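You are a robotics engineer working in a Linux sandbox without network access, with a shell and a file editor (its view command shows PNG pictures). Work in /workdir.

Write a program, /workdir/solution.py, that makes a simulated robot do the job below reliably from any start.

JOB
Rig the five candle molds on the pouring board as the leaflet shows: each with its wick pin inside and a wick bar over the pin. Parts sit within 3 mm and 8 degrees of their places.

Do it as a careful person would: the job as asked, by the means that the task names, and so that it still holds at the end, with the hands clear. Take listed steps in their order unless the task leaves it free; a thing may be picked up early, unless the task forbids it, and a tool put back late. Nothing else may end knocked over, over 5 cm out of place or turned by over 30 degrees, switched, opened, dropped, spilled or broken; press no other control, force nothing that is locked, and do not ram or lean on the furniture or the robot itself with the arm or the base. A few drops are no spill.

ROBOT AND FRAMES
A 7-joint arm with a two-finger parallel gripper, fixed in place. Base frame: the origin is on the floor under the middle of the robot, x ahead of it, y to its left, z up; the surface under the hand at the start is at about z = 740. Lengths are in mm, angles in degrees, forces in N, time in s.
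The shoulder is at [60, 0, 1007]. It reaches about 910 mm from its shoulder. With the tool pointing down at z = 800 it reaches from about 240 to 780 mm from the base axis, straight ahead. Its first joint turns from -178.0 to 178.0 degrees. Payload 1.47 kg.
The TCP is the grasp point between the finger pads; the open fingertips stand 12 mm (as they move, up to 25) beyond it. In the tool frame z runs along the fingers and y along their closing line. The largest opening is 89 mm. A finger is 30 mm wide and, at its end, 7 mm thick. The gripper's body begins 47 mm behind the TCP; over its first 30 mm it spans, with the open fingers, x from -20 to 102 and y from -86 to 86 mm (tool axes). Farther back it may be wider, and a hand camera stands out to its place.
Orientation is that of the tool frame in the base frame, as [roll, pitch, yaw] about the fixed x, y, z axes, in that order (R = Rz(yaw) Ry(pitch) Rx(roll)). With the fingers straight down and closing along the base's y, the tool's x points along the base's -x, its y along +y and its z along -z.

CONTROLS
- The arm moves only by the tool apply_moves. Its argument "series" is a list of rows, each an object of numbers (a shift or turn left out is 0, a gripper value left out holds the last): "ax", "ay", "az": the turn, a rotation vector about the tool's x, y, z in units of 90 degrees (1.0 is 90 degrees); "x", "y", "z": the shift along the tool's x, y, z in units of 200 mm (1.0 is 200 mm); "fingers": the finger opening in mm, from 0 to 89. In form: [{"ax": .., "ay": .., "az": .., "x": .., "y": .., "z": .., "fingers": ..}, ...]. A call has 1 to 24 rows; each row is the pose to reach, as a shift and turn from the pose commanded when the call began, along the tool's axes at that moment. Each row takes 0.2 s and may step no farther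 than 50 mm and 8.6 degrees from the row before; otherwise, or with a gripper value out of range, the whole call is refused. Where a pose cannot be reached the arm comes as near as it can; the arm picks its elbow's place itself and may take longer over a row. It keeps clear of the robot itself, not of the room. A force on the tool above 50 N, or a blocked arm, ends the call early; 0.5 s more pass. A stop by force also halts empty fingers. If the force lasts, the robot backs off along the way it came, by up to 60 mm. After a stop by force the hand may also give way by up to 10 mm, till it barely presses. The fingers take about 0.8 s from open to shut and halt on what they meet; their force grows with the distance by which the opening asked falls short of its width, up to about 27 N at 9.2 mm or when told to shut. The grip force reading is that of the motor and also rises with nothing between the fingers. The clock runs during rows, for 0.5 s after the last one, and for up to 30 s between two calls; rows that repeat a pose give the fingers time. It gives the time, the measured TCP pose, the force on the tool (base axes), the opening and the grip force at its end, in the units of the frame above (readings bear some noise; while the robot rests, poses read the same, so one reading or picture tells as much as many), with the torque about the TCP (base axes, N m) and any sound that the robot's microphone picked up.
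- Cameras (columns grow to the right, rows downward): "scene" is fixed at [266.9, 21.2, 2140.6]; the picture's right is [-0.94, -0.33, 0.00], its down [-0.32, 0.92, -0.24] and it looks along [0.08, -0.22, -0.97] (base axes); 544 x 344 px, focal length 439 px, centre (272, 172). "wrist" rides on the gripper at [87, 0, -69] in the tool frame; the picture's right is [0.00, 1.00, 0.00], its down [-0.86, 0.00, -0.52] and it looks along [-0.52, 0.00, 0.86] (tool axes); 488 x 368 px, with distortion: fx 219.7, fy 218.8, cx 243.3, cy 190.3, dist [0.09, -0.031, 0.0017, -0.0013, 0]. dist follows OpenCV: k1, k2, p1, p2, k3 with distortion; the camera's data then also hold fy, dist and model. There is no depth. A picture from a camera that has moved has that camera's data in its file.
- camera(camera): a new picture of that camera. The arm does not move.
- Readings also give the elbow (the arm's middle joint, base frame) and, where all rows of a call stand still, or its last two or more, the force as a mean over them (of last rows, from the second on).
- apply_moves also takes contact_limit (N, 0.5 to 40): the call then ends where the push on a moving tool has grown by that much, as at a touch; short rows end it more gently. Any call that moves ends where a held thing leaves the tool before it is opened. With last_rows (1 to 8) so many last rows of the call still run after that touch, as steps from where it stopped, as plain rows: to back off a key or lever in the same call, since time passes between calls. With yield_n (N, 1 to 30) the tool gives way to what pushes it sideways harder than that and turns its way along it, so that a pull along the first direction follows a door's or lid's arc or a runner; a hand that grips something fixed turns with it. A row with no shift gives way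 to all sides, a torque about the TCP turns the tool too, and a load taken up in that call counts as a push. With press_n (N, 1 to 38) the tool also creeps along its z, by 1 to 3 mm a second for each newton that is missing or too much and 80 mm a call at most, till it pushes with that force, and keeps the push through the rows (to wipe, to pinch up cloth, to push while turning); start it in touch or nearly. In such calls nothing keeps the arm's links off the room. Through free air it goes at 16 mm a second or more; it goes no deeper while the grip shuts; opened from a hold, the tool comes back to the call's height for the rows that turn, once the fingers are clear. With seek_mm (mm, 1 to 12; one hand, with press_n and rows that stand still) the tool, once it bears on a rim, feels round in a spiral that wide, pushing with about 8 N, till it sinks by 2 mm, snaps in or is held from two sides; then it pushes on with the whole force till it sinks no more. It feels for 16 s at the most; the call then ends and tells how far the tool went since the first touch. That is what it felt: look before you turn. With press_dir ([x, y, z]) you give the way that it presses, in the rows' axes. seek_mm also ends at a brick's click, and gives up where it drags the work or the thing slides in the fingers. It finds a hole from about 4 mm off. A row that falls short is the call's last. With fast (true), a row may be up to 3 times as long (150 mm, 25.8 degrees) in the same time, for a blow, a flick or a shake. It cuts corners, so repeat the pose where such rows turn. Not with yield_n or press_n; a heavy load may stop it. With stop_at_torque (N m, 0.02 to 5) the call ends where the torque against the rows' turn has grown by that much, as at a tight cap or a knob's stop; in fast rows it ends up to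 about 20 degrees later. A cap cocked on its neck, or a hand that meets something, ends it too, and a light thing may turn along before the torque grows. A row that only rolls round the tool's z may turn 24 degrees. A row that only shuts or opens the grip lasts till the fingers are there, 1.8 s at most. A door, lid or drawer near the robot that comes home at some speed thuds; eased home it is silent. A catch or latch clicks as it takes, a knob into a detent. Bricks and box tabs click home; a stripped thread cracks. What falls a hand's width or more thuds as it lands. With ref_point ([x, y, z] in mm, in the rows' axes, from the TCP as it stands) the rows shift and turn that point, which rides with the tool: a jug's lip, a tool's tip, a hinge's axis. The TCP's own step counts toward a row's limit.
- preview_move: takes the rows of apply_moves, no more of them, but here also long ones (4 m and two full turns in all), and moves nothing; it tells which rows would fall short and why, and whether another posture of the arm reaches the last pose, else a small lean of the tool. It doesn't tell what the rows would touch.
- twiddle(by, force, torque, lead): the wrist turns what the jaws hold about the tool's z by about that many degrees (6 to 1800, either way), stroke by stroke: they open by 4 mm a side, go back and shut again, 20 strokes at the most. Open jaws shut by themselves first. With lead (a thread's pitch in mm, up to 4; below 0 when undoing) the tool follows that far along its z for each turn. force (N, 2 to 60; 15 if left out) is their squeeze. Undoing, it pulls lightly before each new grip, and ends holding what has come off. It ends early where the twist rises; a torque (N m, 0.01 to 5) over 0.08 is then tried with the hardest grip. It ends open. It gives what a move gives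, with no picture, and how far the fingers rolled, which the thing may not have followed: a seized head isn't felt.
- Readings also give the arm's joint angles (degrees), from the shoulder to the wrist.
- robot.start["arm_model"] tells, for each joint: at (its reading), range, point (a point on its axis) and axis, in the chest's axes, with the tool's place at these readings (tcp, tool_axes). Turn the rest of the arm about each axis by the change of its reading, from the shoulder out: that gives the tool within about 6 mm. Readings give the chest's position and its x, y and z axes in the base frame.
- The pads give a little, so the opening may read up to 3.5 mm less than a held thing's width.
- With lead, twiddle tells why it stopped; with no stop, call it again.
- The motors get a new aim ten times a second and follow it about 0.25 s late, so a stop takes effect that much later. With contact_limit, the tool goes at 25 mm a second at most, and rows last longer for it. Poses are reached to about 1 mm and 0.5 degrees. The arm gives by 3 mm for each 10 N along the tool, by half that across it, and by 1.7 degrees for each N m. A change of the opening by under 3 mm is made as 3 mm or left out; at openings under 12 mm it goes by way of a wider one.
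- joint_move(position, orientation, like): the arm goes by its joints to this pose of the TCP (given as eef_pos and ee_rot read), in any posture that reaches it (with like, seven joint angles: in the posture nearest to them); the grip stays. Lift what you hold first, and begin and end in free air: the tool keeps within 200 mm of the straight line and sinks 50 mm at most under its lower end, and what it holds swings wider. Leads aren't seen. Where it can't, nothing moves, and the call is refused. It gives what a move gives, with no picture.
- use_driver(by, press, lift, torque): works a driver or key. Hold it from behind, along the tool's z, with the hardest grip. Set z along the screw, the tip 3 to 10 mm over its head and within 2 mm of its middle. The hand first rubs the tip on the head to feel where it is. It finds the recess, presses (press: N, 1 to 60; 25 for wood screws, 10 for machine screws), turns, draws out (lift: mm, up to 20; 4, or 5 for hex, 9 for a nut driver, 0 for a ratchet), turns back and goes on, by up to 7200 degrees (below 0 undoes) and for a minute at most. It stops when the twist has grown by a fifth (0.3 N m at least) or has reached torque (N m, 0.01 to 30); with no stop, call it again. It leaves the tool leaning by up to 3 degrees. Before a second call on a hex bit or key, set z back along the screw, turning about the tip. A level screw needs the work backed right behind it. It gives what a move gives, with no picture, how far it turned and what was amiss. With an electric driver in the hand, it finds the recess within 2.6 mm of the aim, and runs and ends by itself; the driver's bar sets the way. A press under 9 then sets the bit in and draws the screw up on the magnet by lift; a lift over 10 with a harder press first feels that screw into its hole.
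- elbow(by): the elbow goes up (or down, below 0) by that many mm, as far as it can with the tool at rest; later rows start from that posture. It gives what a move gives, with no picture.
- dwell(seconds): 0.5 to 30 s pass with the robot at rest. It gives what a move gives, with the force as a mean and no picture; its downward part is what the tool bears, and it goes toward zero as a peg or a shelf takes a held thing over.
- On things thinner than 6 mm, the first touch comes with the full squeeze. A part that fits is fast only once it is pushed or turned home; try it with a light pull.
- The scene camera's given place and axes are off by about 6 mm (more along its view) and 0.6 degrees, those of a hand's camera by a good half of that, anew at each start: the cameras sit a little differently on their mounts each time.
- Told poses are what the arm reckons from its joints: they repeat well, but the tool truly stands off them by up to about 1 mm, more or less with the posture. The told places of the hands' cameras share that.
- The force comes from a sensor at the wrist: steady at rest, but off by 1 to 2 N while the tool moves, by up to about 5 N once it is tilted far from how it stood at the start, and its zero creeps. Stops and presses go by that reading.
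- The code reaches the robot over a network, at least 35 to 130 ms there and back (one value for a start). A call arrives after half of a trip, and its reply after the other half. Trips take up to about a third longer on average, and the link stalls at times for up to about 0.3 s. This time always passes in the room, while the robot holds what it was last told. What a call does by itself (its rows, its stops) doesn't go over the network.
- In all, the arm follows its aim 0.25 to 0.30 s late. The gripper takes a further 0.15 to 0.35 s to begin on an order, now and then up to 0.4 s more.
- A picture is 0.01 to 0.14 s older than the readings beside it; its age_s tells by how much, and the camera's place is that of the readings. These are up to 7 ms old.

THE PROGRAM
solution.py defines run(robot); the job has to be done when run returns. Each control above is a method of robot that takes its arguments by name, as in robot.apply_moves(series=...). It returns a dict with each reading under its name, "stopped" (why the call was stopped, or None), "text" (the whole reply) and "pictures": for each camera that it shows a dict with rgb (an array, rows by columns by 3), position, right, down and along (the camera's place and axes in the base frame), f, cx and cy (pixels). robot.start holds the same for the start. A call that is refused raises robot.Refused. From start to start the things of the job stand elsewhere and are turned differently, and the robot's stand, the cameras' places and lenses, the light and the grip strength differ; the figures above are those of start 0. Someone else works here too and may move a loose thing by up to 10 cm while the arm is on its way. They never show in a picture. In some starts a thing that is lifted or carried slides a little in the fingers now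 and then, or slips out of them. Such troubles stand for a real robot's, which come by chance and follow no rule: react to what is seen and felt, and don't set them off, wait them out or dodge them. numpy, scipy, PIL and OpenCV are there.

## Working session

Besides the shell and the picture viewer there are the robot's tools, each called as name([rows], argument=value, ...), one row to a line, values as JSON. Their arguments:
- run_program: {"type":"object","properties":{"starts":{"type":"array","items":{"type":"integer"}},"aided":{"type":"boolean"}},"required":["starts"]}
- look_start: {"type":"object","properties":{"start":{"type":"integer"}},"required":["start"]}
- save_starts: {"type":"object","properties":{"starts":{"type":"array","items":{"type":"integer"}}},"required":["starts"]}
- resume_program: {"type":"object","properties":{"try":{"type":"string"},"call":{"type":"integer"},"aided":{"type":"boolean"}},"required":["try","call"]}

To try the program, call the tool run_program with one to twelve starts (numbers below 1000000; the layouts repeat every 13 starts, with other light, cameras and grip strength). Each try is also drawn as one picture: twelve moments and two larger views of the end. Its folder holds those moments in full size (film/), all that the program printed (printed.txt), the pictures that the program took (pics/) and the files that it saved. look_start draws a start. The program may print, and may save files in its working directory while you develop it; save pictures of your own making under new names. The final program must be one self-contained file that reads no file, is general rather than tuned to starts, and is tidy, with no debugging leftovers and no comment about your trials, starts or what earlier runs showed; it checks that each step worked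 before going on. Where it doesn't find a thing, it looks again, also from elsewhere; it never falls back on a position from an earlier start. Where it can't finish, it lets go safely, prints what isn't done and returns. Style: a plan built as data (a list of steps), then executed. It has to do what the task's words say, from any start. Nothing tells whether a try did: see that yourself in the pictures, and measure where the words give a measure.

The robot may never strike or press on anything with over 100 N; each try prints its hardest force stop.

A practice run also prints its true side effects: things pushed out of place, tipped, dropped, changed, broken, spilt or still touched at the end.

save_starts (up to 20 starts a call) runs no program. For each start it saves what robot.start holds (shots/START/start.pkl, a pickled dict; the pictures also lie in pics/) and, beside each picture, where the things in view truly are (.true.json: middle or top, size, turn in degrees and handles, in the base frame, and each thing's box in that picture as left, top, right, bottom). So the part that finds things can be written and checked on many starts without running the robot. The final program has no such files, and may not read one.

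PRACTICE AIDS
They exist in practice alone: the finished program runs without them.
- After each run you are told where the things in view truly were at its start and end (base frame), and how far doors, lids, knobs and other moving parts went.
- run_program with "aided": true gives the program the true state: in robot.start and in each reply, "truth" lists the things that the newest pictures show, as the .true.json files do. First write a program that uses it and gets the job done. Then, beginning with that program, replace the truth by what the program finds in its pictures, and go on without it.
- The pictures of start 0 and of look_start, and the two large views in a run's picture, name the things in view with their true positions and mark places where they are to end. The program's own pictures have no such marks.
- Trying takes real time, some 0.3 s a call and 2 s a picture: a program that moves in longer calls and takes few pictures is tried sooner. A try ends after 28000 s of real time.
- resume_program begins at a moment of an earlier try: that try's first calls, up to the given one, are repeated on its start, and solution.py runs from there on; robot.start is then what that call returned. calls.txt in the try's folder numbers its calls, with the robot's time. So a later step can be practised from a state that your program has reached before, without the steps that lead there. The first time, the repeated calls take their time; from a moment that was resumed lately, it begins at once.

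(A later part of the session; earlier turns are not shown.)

View /workdir/v/s0.png

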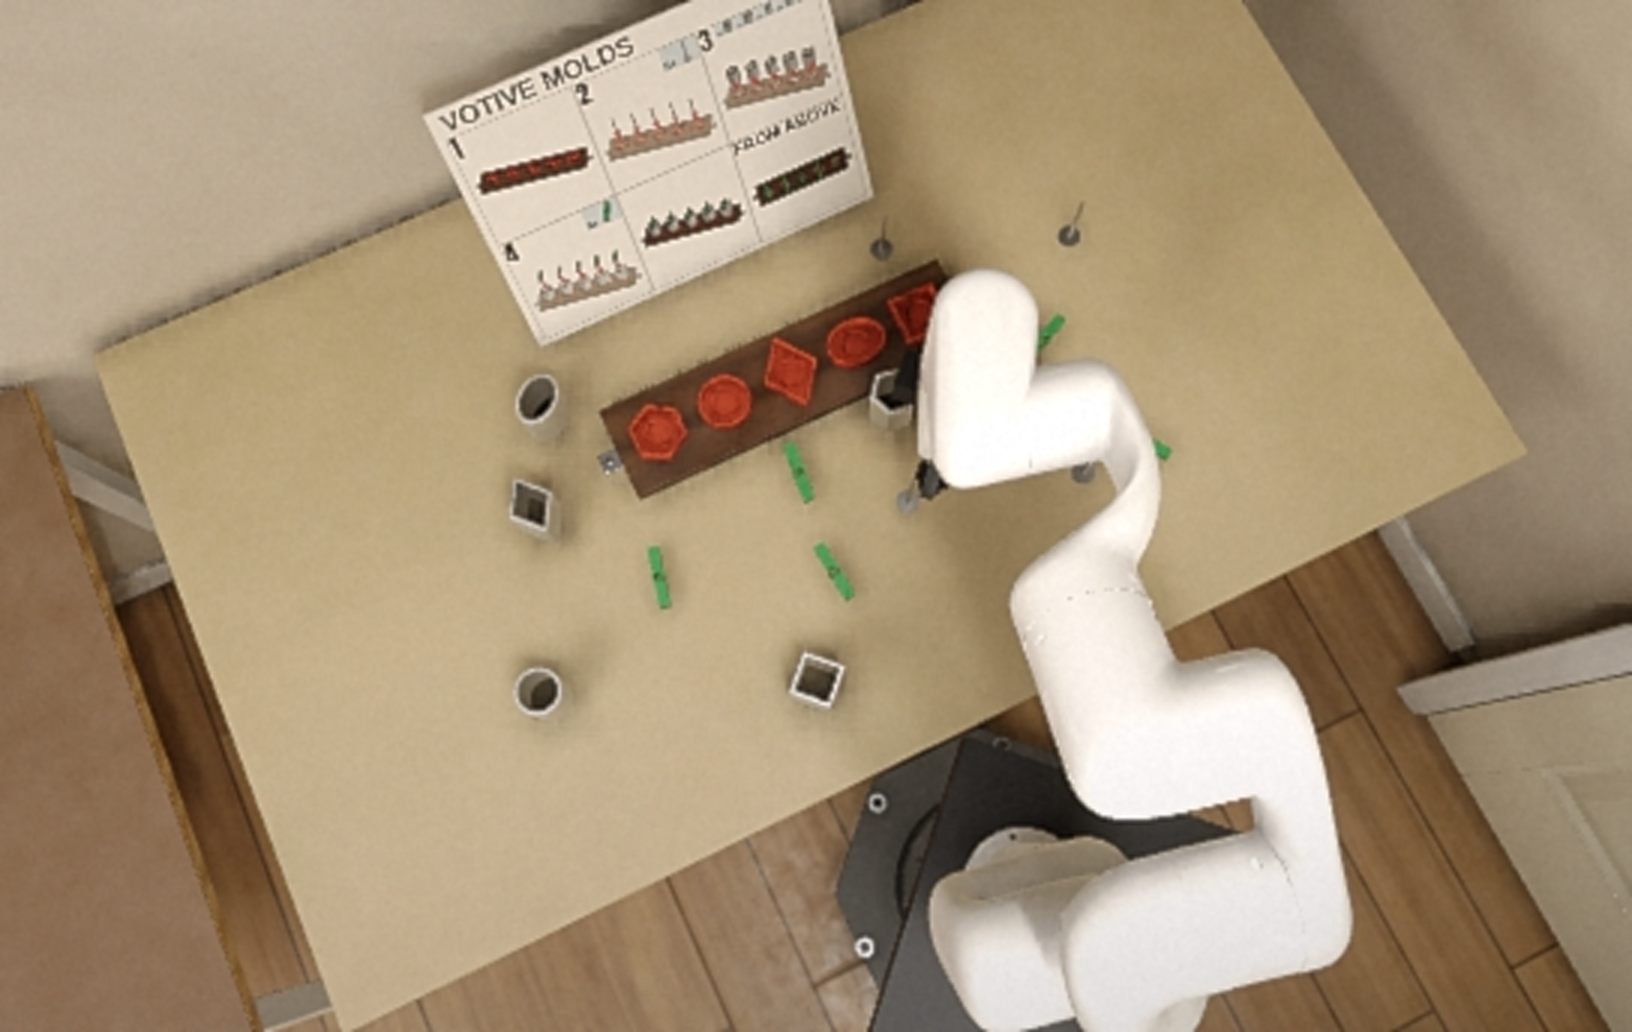

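View /workdir/v/w0.png

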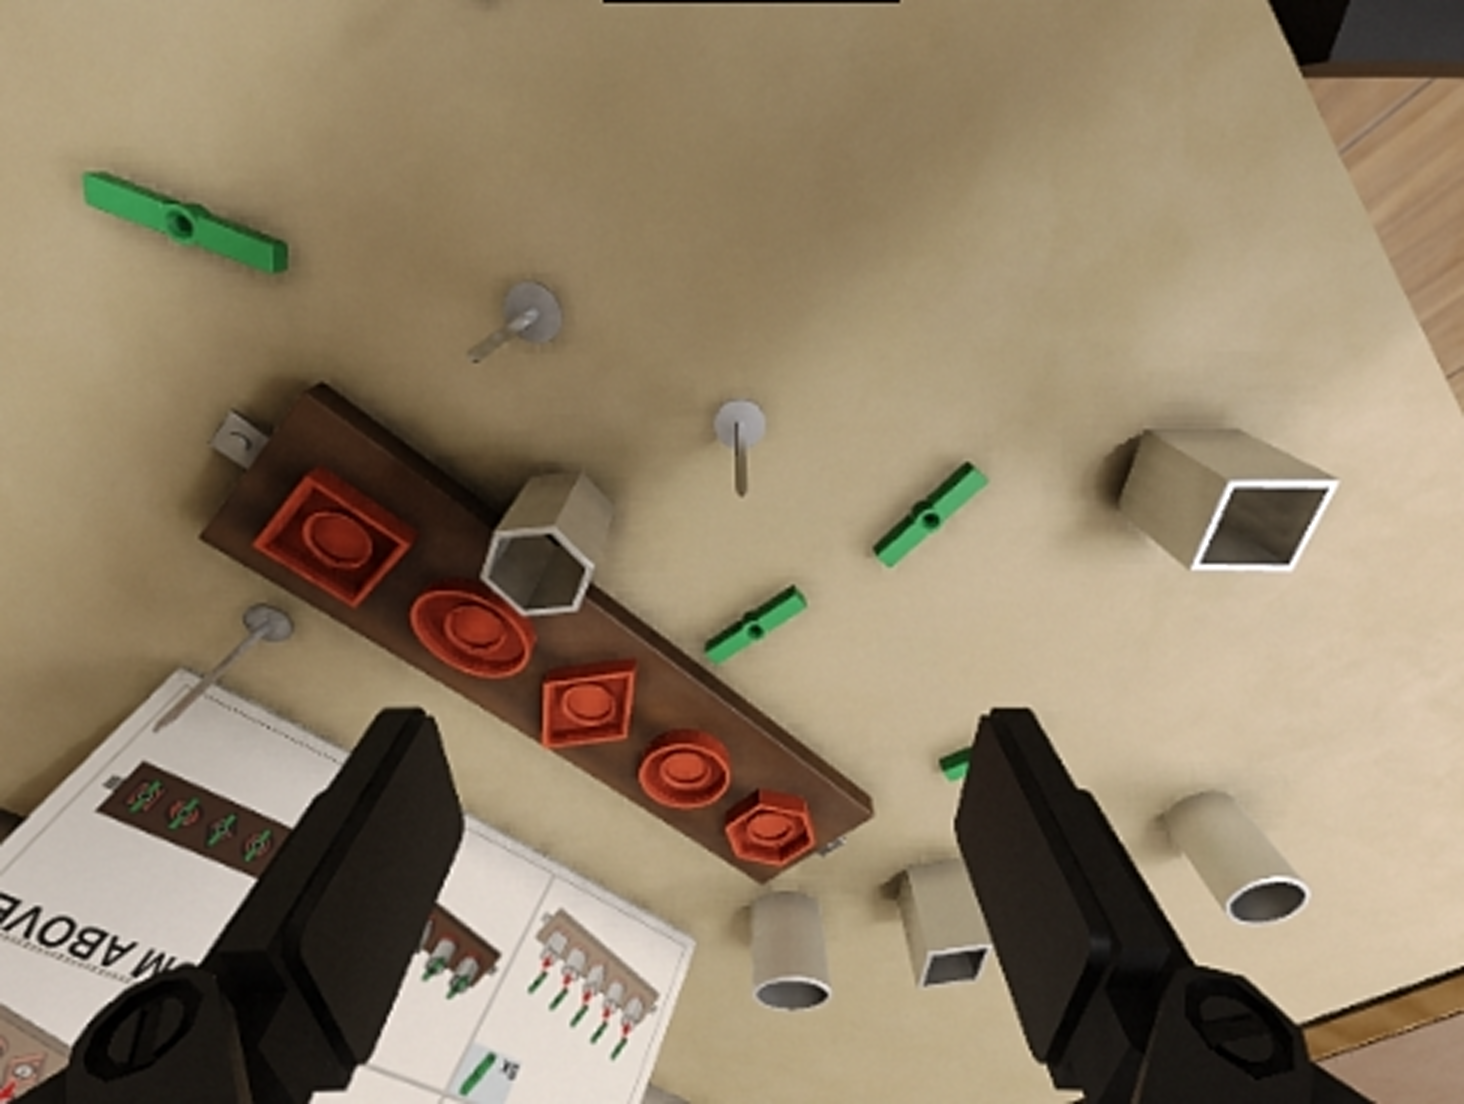

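View /workdir/v/ov0.png

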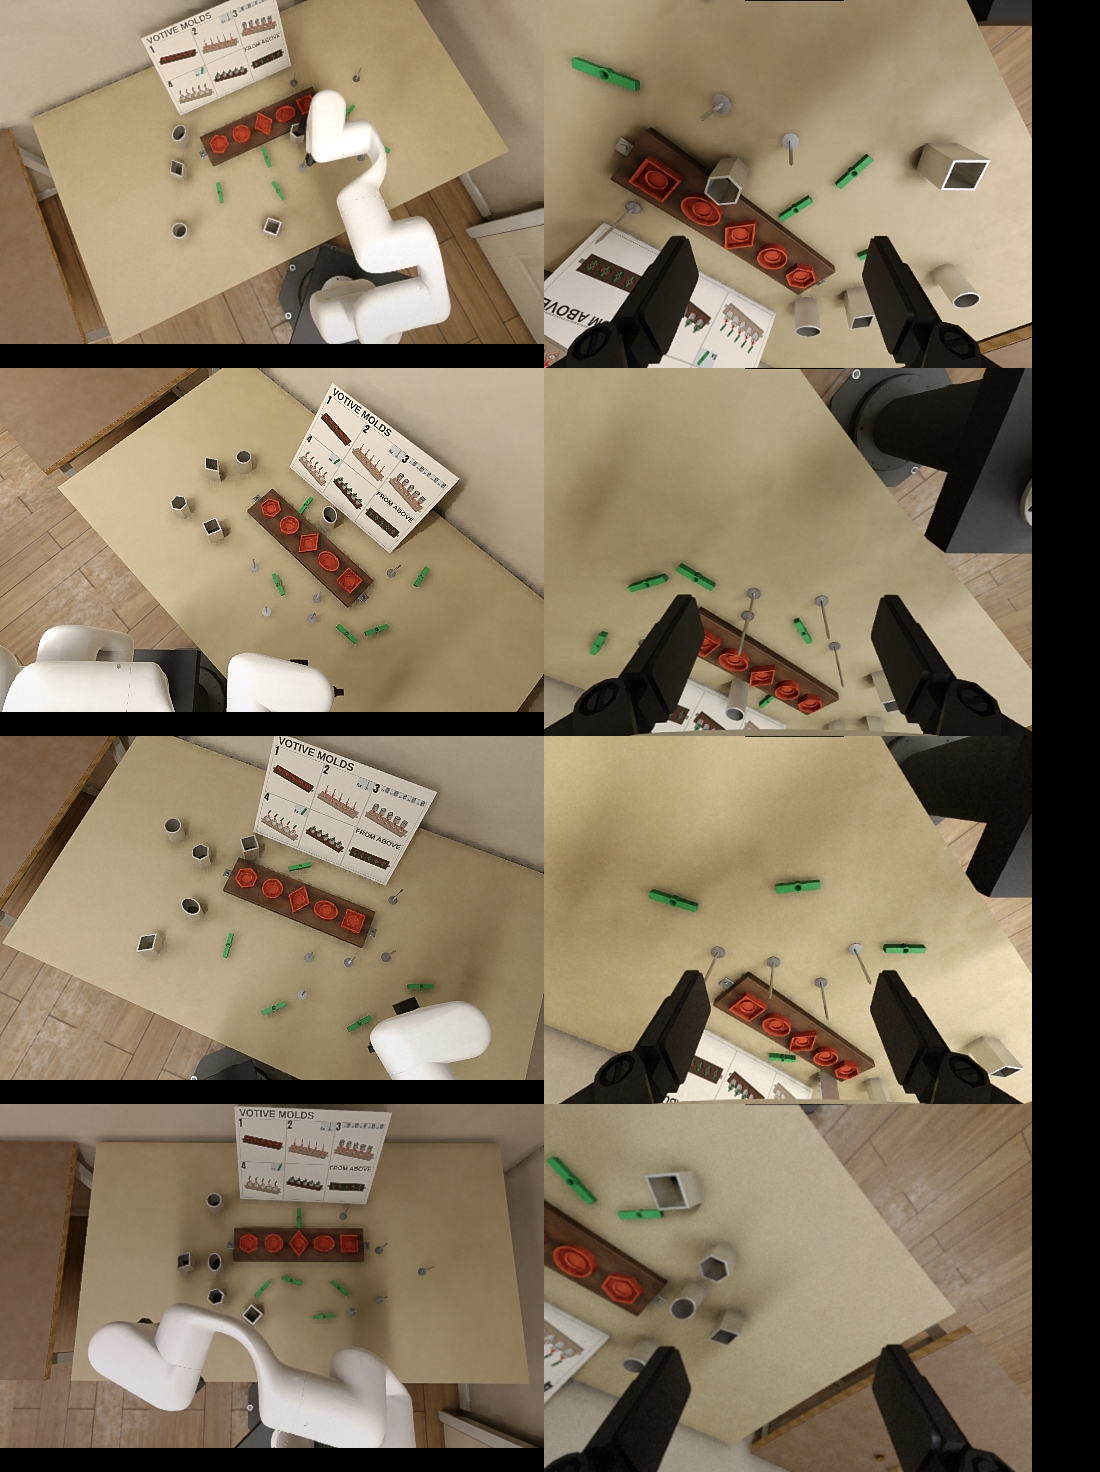

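View /workdir/v/ov1.png

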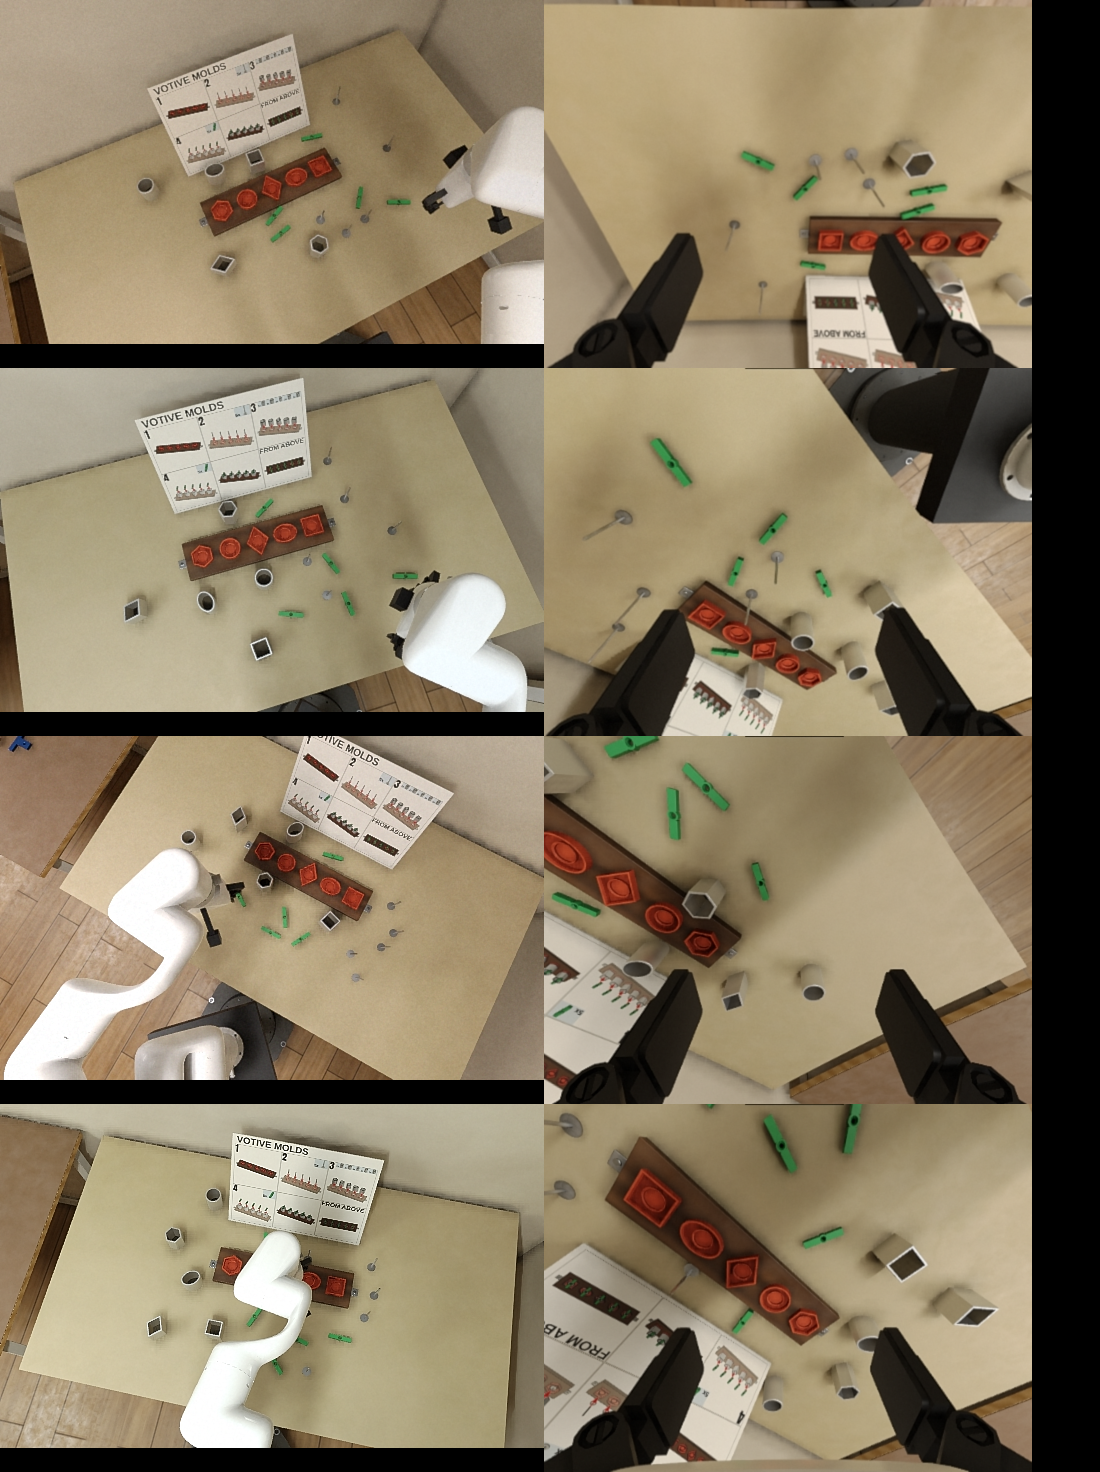

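View /workdir/v/ov2.png

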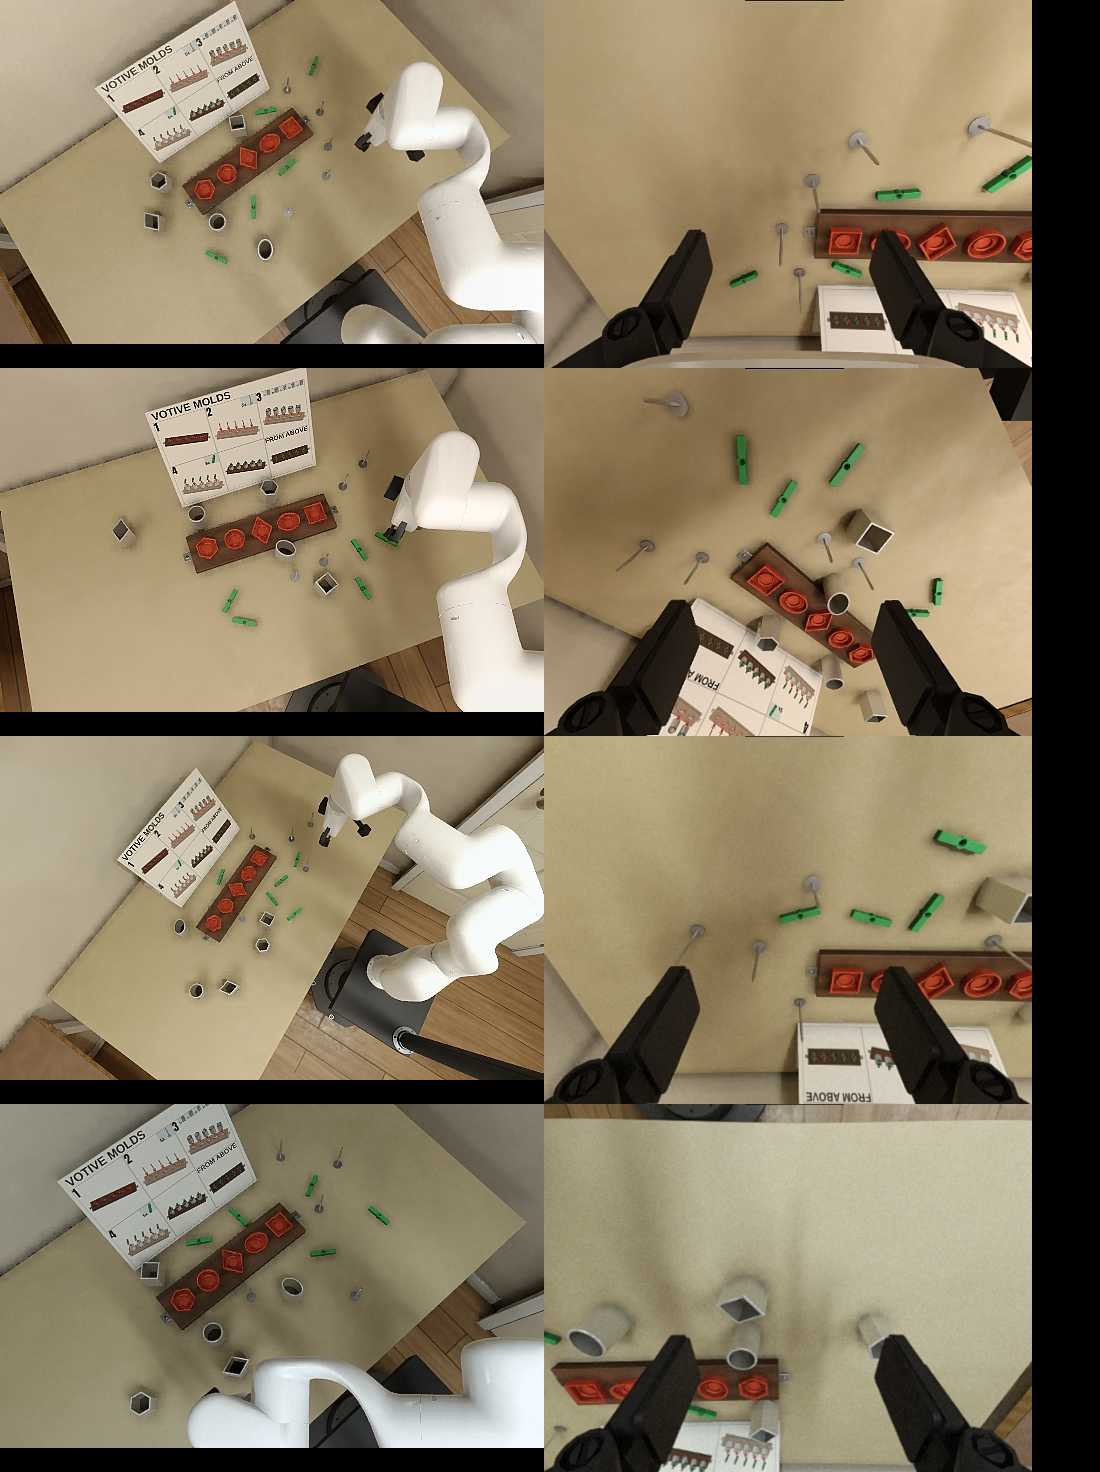

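```bash
cd /workdir; cat > geo.py <<'E'
import numpy as np, cv2, pickle, json
def rays(p, uv):
    uv=np.asarray(uv,float).reshape(-1,1,2)
    K=np.array([[p['f'],0,p['cx']],[0,p.get('fy',p['f']),p['cy']],[0,0,1.]])
    d=np.asarray(p.get('dist',np.zeros(5)),float)
    n=cv2.undistortPoints(uv,K,d).reshape(-1,2)
    return n[:,:1]*np.array(p['right'])+n[:,1:]*np.array(p['down'])+np.array(p['along'])
def onz(p,uv,z):
    r=rays(p,uv); c=np.array(p['position']); return c+r*((z-c[2])/r[:,2:])
E
python3 -c "
from geo import *
for i in range(13):
    s=pickle.load(open(f'shots/{i}/start.pkl','rb')); p=s['pictures']['scene']
    im=p['rgb'].astype(int); m=((im[...,0]>2.2*im[...,1])&(im[...,0]>90)).astype(np.uint8)
    n,l,st,c=cv2.connectedComponentsWithStats(m)
    k=[j for j in range(1,n) if st[j,4]>60]
    print(i,np.round(onz(p,c[k],765)[:,:2]).tolist())
s=pickle.load(open(f'shots/0/start.pkl','rb')); p=s['pictures']['scene']
print(onz(p,np.array([[540,345],[872,197]])/3,740))
print(onz(p,np.array([[425,115]])/3,1005))
"

```

```text
0 [[353.0, -553.0], [404.0, -497.0], [458.0, -439.0], [514.0, -383.0], [572.0, -327.0]]
1 [[586.0, -324.0], [529.0, -380.0], [474.0, -436.0], [417.0, -493.0], [359.0, -548.0]]
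2 [[623.0, -274.0], [566.0, -331.0], [510.0, -388.0], [453.0, -445.0], [395.0, -502.0]]
3 [[457.0, -443.0], [573.0, -329.0], [515.0, -385.0], [401.0, -500.0], [345.0, -545.0]]
4 [[649.0, -189.0], [647.0, -107.0], [647.0, -28.0], [646.0, 52.0], [644.0, 133.0]]
5 [[354.0, -556.0], [411.0, -499.0], [469.0, -442.0], [528.0, -385.0], [585.0, -328.0]]
6 [[626.0, -300.0], [573.0, -352.0], [518.0, -408.0], [462.0, -466.0], [407.0, -522.0]]
7 [[549.0, -370.0], [376.0, -544.0], [321.0, -592.0]]
8 [[645.0, -194.0], [644.0, -113.0], [645.0, -34.0], [643.0, 45.0], [644.0, 124.0]]
9 [[443.0, -480.0], [500.0, -423.0], [558.0, -366.0], [614.0, -309.0], [673.0, -253.0]]
10 [[682.0, -147.0], [681.0, -67.0], [684.0, 12.0], [685.0, 91.0], [684.0, 171.0]]
11 [[656.0, -76.0], [654.0, 3.0], [656.0, 83.0], [651.0, 163.0], [655.0, 247.0]]
12 [[549.0, -363.0], [491.0, -420.0], [434.0, -478.0], [376.0, -536.0], [318.0, -594.0]]
[[ 739.29394439 -384.46137914  740.        ]
 [ 443.55872769 -681.67319571  740.        ]]
[[ 842.2572331  -488.68642223 1005.        ]]
```

```bash
cd /workdir; cat > mot.py <<'E'
import numpy as np, cv2, pickle
from scipy.spatial.transform import Rotation as Rot
def down(head, lean=0.0):
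    """tool pointing down; camera looks toward heading (deg); lean tips the fingers toward it"""
    return (Rot.from_euler('z',head,degrees=True)*Rot.from_euler('y',-lean,degrees=True)).as_matrix()@np.diag([-1.,1,-1])
class Arm:
    def __init__(s,robot):
        s.r=robot; s.last=robot.start; s.log=[]
    @property
    def p(s): return np.array(s.last['eef_pos'],float)
    @property
    def R(s): return Rot.from_euler('xyz',s.last['ee_rot'],degrees=True).as_matrix()
    def go(s,p,R=None,fingers=None,step=40,hold=0,**kw):
        R=s.R if R is None else R
        p=np.array(p,float)
        while True:
            d=s.R.T@(p-s.p); w=Rot.from_matrix(s.R.T@R).as_rotvec(degrees=True)
            n=int(max(1,np.ceil(np.linalg.norm(d)/step),np.ceil(np.linalg.norm(w)/8)))
            rows=[]
            for i in list(range(1,min(n,24)+1))+([n]*hold if n+hold<=24 else []):
                t=i/n; row=dict(zip(('x','y','z','ax','ay','az'),map(float,np.r_[d*t/200,w*t/90])))
                if fingers is not None: row['fingers']=float(fingers)
                rows.append(row)
            s.last=s.r.apply_moves(series=rows,**kw)
            if n<=24 or s.last['stopped']: return s.last
    def pic(s,name,cam='wrist'):
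        r=s.r.camera(camera=cam); p=dict(r['pictures'][cam]); p['eef']=s.p; p['R']=s.R; p['name']=name; p['truth']=r.get('truth'); p['w']=s.last['gripper_width']
        s.log.append(p); return p
    def save(s): pickle.dump(s.log,open('log.pkl','wb'))
E
(cat mot.py; cat <<'E'
CAM=np.array([87.,0,-69])
def run(robot):
    a=Arm(robot)
    n=np.array([.7071,-.7071,0]); t=np.array([.7071,.7071,0]); Z=np.array([0,0,1.])
    foot=np.array([591,-533,740.]); up=n*.485+Z*.875; nor=-n*.875+Z*.485
    R=down(-45,20)
    a.go(a.p+[0,0,20],down(-45))
    print(a.last['text']); print(a.last.keys(), a.last['pictures'].keys())
    r=robot.camera(camera='wrist'); print(r['text'], r.keys())
    for k,(u,v) in enumerate([(-135,200),(0,200),(135,200),(135,75),(0,75),(-135,75)]):
        c=foot+t*u+up*v
        look=-nor*np.cos(np.radians(15))-up*np.sin(np.radians(15))
        cam=c+nor*140+up*(-15 if v>100 else 45)
        R=down(-45,30 if v>100 else 15)
        tcp=cam-R@CAM
        print(k,tcp, (tcp-foot)@nor)
        a.go(tcp,R); a.pic(f'leaf{k}')
        print(a.last['text'])
    b=np.array([458,-439,760.])
    a.go(a.p+[0,0,60]-n*60,down(-45))
    for k in range(5):
        c=b+t*80*(k-2)
        a.go(c+[0,0,110]+n*55,down(-45)); a.pic(f'seat{k}')
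    a.save()
E
) > solution.py
```

```text
(no output)
```

run_program(starts=[0], aided=true)

```text
start 0: the program ran to its end; ended at 20 s after 25 calls; force stops 0; side effects: none; picture: runs/002_start0/film.png
truly, at the start (base frame, mm): wick pin middle [302.0, -351.0, 784.0], turned 156.0 degrees; wick pin middle [226.0, -712.0, 784.0], turned -151.0 degrees; wick pin middle [250.0, -446.0, 784.0], turned 103.0 degrees; wick pin middle [425.0, -625.0, 784.0], turned -65.0 degrees; wick pin middle [130.0, -446.0, 784.0], turned 8.0 degrees; hexagonal mold middle [352.0, -445.0, 772.0], turned -174.0 degrees; round mold middle [591.0, -22.0, 772.0], turned 112.0 degrees; diamond mold middle [672.0, -200.0, 772.0], turned -128.0 degrees; oval mold middle [710.0, -311.0, 772.0], turned -93.0 degrees; square mold middle [328.0, -127.0, 772.0], turned 90.0 degrees; wick bar middle [425.0, -341.0, 746.0], turned -51.0 degrees; wick bar middle [528.0, -181.0, 746.0], turned 123.0 degrees; wick bar middle [217.0, -580.0, 746.0], turned 69.0 degrees; wick bar middle [352.0, -249.0, 746.0], turned 140.0 degrees; wick bar middle [79.0, -501.0, 746.0], turned -11.0 degrees
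truly, at the end (base frame, mm): wick pin middle [302.0, -351.0, 784.0], turned 156.0 degrees; wick pin middle [226.0, -712.0, 784.0], turned -151.0 degrees; wick pin middle [250.0, -446.0, 784.0], turned 103.0 degrees; wick pin middle [425.0, -625.0, 784.0], turned -65.0 degrees; wick pin middle [130.0, -446.0, 784.0], turned 8.0 degrees; hexagonal mold middle [352.0, -445.0, 772.0], turned -174.0 degrees; round mold middle [591.0, -22.0, 772.0], turned 112.0 degrees; diamond mold middle [672.0, -200.0, 772.0], turned -128.0 degrees; oval mold middle [710.0, -311.0, 772.0], turned -93.0 degrees; wick bar middle [425.0, -341.0, 746.0], turned -51.0 degrees; wick bar middle [217.0, -580.0, 746.0], turned 69.0 degrees; wick bar middle [79.0, -501.0, 746.0], turned -11.0 degrees; leaflet middle [670.0, -601.0, 873.0], turned -134.0 degrees
, 0.0, 1.0]]
2 [ 740.95488336 -492.03788336  953.51924714] 36.12164768747382
time: 7.4
eef_pos: [670.0, -557.2, 953.9]
ee_rot: [179.9, 30.2, 135.0]
ft_force: [0.1, 0.1, -0.2]
torque: [0.01, 0.01, -0.03]
gripper_width: 88.8
grasp_force: 0.2
joint angles: [-35.7, 71.9, -37.3, 20.8, 37.1, 61.2, 176.4]
elbow: [278.2, -196.0, 1057.9]
out of reach, approached as far as the arm can: row 2 (row 2: joint 7 at its end (1 is at the shoulder); short by 25.0 mm and 0.0 degrees)
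joints allow a turn about the tool's z of: [0.0, -350.0]
chest position: [-0.2, -0.0, 1007.2]
chest axes: [[1.0, 0.0001, 0.0], [-0.0001, 1.0, 0.0], [0.0, 0.0, 1.0]]
3 [ 713.0419515  -464.1249515   868.76837491] 29.55763436490634
time: 8.5
eef_pos: [678.4, -532.9, 931.5]
ee_rot: [179.9, 26.5, 134.9]
ft_force: [-0.2, 0.0, -0.1]
torque: [0.03, -0.02, -0.01]
gripper_width: 88.8
grasp_force: 0.1
joint angles: [-31.6, 72.6, -45.6, 23.5, 44.6, 63.9, 176.5]
elbow: [288.1, -184.1, 1058.9]
out of reach, approached as far as the arm can: row 2 (row 2: joint 7 at its end (1 is at the shoulder); short by 33.0 mm and 4.0 degrees)
joints allow a turn about the tool's z of: [0.0, -350.0]
chest position: [-0.2, -0.0, 1007.2]
chest axes: [[1.0, 0.0001, 0.0], [-0.0001, 1.0, 0.0], [0.0, 0.0, 1.0]]
4 [ 617.5834515  -559.5834515   868.76837491] 29.557634364906335
time: 10.3
eef_pos: [649.5, -543.0, 903.4]
ee_rot: [180.0, 21.5, 135.1]
ft_force: [0.1, -0.2, -0.2]
torque: [0.04, 0.01, -0.02]
gripper_width: 88.8
grasp_force: 0.0
joint angles: [-33.8, 73.6, -44.6, 23.9, 44.5, 67.5, 174.1]
elbow: [281.9, -193.0, 1054.0]
out of reach, approached as far as the arm can: row 2 (row 2: joint 7 at its end (1 is at the shoulder); short by 19.0 mm and 3.0 degrees)
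joints allow a turn about the tool's z of: [0.0, -350.0]
chest position: [-0.2, -0.0, 1007.2]
chest axes: [[1.0, 0.0, 0.0], [0.0, 1.0, 0.0], [0.0, 0.0, 1.0]]
5 [ 522.1249515  -655.0419515   868.76837491] 29.55763436490634
time: 11.6
eef_pos: [606.5, -577.5, 891.7]
ee_rot: [-180.0, 19.4, 135.2]
ft_force: [-0.5, 0.1, 0.0]
torque: [0.01, -0.05, 0.0]
gripper_width: 88.8
grasp_force: 0.2
joint angles: [-39.6, 74.5, -41.1, 21.8, 42.5, 69.6, 170.5]
elbow: [264.0, -213.1, 1047.0]
out of reach, approached as far as the arm can: row 2 (row 2: joint 7 at its end (1 is at the shoulder); short by 12.0 mm and 0.0 degrees)
joints allow a turn about the tool's z of: [0.0, -360.0]
chest position: [-0.2, -0.0, 1007.2]
chest axes: [[1.0, -0.0001, 0.0], [0.0001, 1.0, 0.0], [0.0, 0.0, 1.0]]
```

```bash
cd /workdir; ls runs/002_start0 runs/002_start0/pics; head -70 runs/002_start0/printed.txt; cat runs/002_start0/calls.txt
```

```text
runs/002_start0:
calls.txt
film
film.png
log.pkl
pics
printed.txt
solution.py

runs/002_start0/pics:
000_scene.json
000_scene.png
000_wrist.json
000_wrist.png
002_wrist.json
002_wrist.png
004_wrist.json
004_wrist.png
007_wrist.json
007_wrist.png
009_wrist.json
009_wrist.png
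011_wrist.json
011_wrist.png
013_wrist.json
013_wrist.png
016_wrist.json
016_wrist.png
019_wrist.json
019_wrist.png
021_wrist.json
021_wrist.png
024_wrist.json
024_wrist.png
026_wrist.json
026_wrist.png
028_wrist.json
028_wrist.png
time: 1.8
eef_pos: [281.5, -359.0, 1017.0]
ee_rot: [-180.0, 0.1, 134.9]
ft_force: [-0.1, 0.0, -0.3]
torque: [0.0, -0.02, 0.0]
gripper_width: 88.8
grasp_force: 0.1
joint angles: [-59.4, -10.7, 1.0, 120.2, 0.3, 70.5, 166.6]
elbow: [59.1, 3.0, 1305.0]
joints allow a turn about the tool's z of: [10.0, -350.0]
chest position: [-0.2, -0.0, 1007.2]
chest axes: [[1.0, 0.0, 0.0], [0.0, 1.0, 0.0], [0.0, 0.0, 1.0]]
dict_keys(['stopped', 'text', 'time', 'eef_pos', 'ee_rot', 'ft_force', 'torque', 'gripper_width', 'grasp_force', 'joint angles', 'elbow', "joints allow a turn about the tool's z of", 'chest position', 'chest axes', 'truth', 'pictures']) dict_keys([])
taken dict_keys(['stopped', 'text', 'taken', 'truth', 'pictures'])
0 [ 550.03788336 -682.95488336  953.51924714] 36.12164768747382
time: 4.8
eef_pos: [535.9, -665.6, 955.1]
ee_rot: [179.9, 28.4, 135.0]
ft_force: [-0.2, 0.0, -0.5]
torque: [0.01, -0.03, 0.0]
gripper_width: 88.8
grasp_force: 0.0
joint angles: [-56.2, 68.3, 2.4, 22.9, 3.4, 61.0, 168.1]
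elbow: [223.9, -241.0, 1067.0]
out of reach, approached as far as the arm can: row 11 (row 11: the arm is stretched; short by 23.0 mm and 2.0 degrees)
joints allow a turn about the tool's z of: [10.0, -350.0]
chest position: [-0.2, -0.0, 1007.2]
chest axes: [[1.0, 0.0, 0.0], [0.0, 1.0, 0.0], [0.0, 0.0, 1.0]]
1 [ 645.49638336 -587.49638336  953.51924714] 36.12164768747382
time: 6.2
eef_pos: [635.0, -591.4, 952.5]
ee_rot: [-179.9, 29.7, 135.2]
ft_force: [-0.8, -0.6, -0.7]
torque: [0.08, -0.12, 0.06]
gripper_width: 88.8
grasp_force: 0.1
joint angles: [-43.4, 68.5, -11.8, 24.1, 12.8, 58.2, 176.2]
elbow: [264.9, -208.1, 1066.1]
out of reach, approached as far as the arm can: row 4 (row 4: joint 7 at its end (1 is at the shoulder); short by 11.0 mm and 0.0 degrees)
joints allow a turn about the tool's z of: [0.0, -360.0]
chest position: [-0.2, -0.0, 1007.2]
chest axes: [[1.0, 0.0001, 0.0], [-0.0001, 1.0, 0.0], [0.0, 0.0, 1.0]]
2 [ 740.95488336 -492.03788336  953.51924714] 36.12164768747382
time: 7.4
eef_pos: [670.0, -557.2, 953.9]
ee_rot: [179.9, 30.2, 135.0]
ft_force: [0.1, 0.1, -0.2]
torque: [0.01, 0.01, -0.03]
gripper_width: 88.8
grasp_force: 0.2
joint angles: [-35.7, 71.9, -37.3, 20.8, 37.1, 61.2, 176.4]
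elbow: [278.2, -196.0, 1057.9]
out of reach, approached as far as the arm can: row 2 (row 2: joint 7 at its end (1 is at the shoulder); short by 25.0 mm and 0.0 degrees)
joints allow a turn about the tool's z of: [0.0, -350.0]
chest position: [-0.2, -0.0, 1007.2]
chest axes: [[1.0, 0.0001, 0.0], [-0.0001, 1.0, 0.0], [0.0, 0.0, 1.0]]
3 [ 713.0419515  -464.1249515   868.76837491] 29.55763436490634
time: 8.5
eef_pos: [678.4, -532.9, 931.5]
ee_rot: [179.9, 26.5, 134.9]
ft_force: [-0.2, 0.0, -0.1]
torque: [0.03, -0.02, -0.01]
gripper_width: 88.8
grasp_force: 0.1
joint angles: [-31.6, 72.6, -45.6, 23.5, 44.6, 63.9, 176.5]
elbow: [288.1, -184.1, 1058.9]
out of reach, approached as far as the arm can: row 2 (row 2: joint 7 at its end (1 is at the shoulder); short by 33.0 mm and 4.0 degrees)
joints allow a turn about the tool's z of: [0.0, -350.0]
chest position: [-0.2, -0.0, 1007.2]
chest axes: [[1.0, 0.0001, 0.0], [-0.0001, 1.0, 0.0], [0.0, 0.0, 1.0]]
1 1.8 s apply_moves
2 1.8 s camera
3 4.8 s apply_moves
4 4.8 s camera
5 6.2 s apply_moves
6 6.3 s camera
7 7.4 s apply_moves
8 7.5 s camera
9 8.5 s apply_moves
10 8.5 s camera
11 10.3 s apply_moves
12 10.3 s camera
13 11.6 s apply_moves
14 11.7 s camera
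15 13.5 s apply_moves
16 15.3 s apply_moves
17 15.3 s camera
18 16.5 s apply_moves
19 16.5 s camera
20 17.5 s apply_moves
21 17.6 s camera
22 18.9 s apply_moves
23 18.9 s camera
24 19.9 s apply_moves
25 20.0 s camera
```

View /workdir/runs/002_start0/film.png

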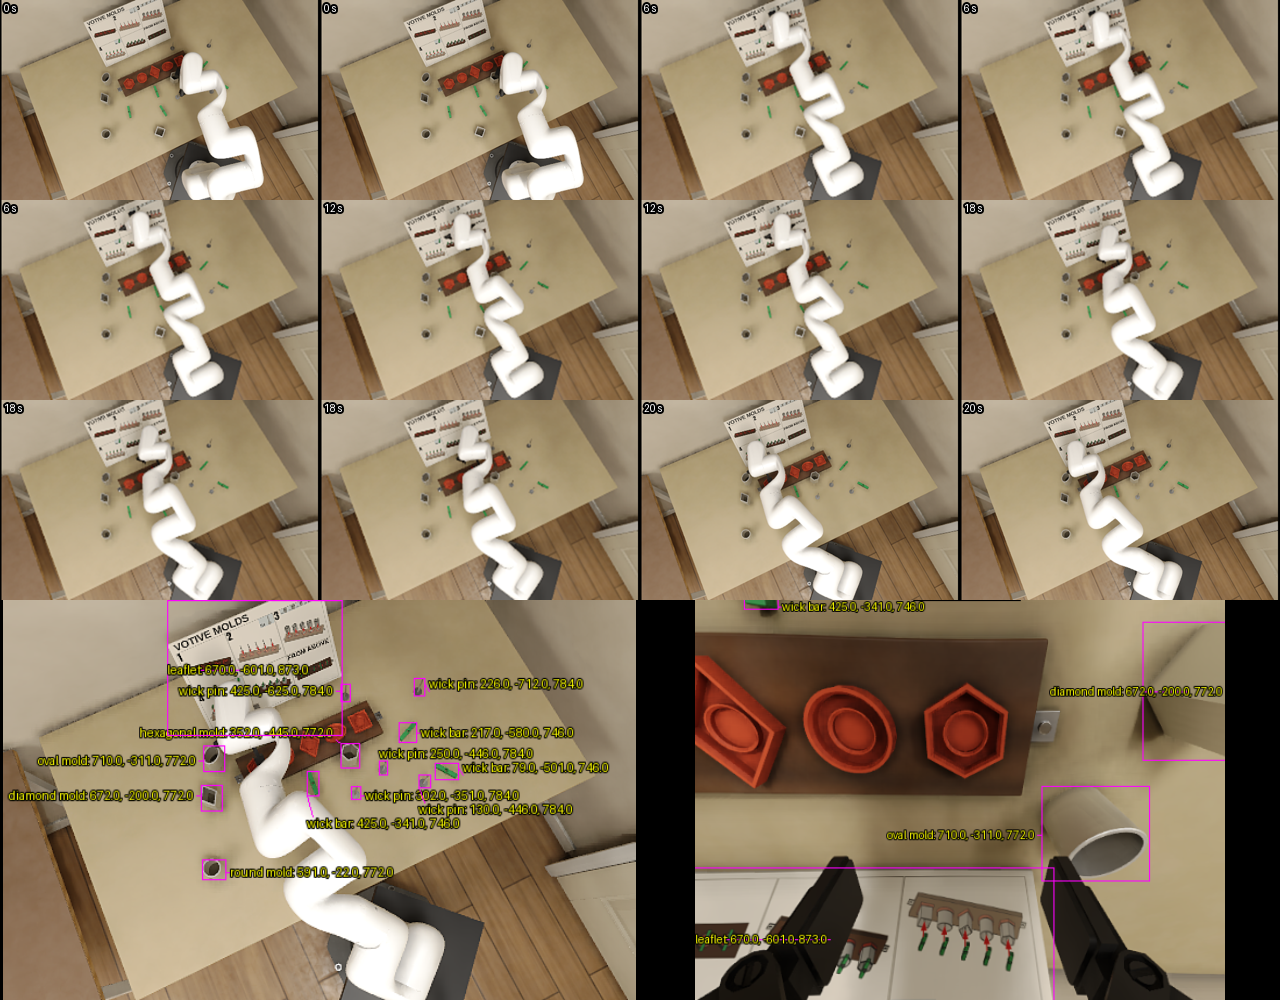

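```bash
cd /workdir; cat > sheet.py <<'E'
import cv2, numpy as np, pickle, sys
def sheet(ims,cols,out,scale=1,labels=None):
    ims=[cv2.resize(i,None,fx=scale,fy=scale,interpolation=cv2.INTER_CUBIC) if scale!=1 else i.copy() for i in ims]
    h=max(i.shape[0] for i in ims); w=max(i.shape[1] for i in ims)
    rows=(len(ims)+cols-1)//cols
    S=np.zeros((rows*h,cols*w,3),np.uint8)
    for k,i in enumerate(ims):
        i=np.ascontiguousarray(i)
        if labels: cv2.putText(i,str(labels[k]),(3,13),0,0.45,(255,255,0),1)
        S[k//cols*h:k//cols*h+i.shape[0],k%cols*w:k%cols*w+i.shape[1]]=i
    cv2.imwrite(out,S[...,::-1])
E
python3 -c "
from sheet import *
L=pickle.load(open('runs/002_start0/log.pkl','rb'))
sheet([p['rgb'][::-1,::-1] for p in L[:6]],2,'v/a.png',1.7)
sheet([p['rgb'] for p in L[6:10]],2,'v/b.png',1.7)
"
```

```text
(no output)
```

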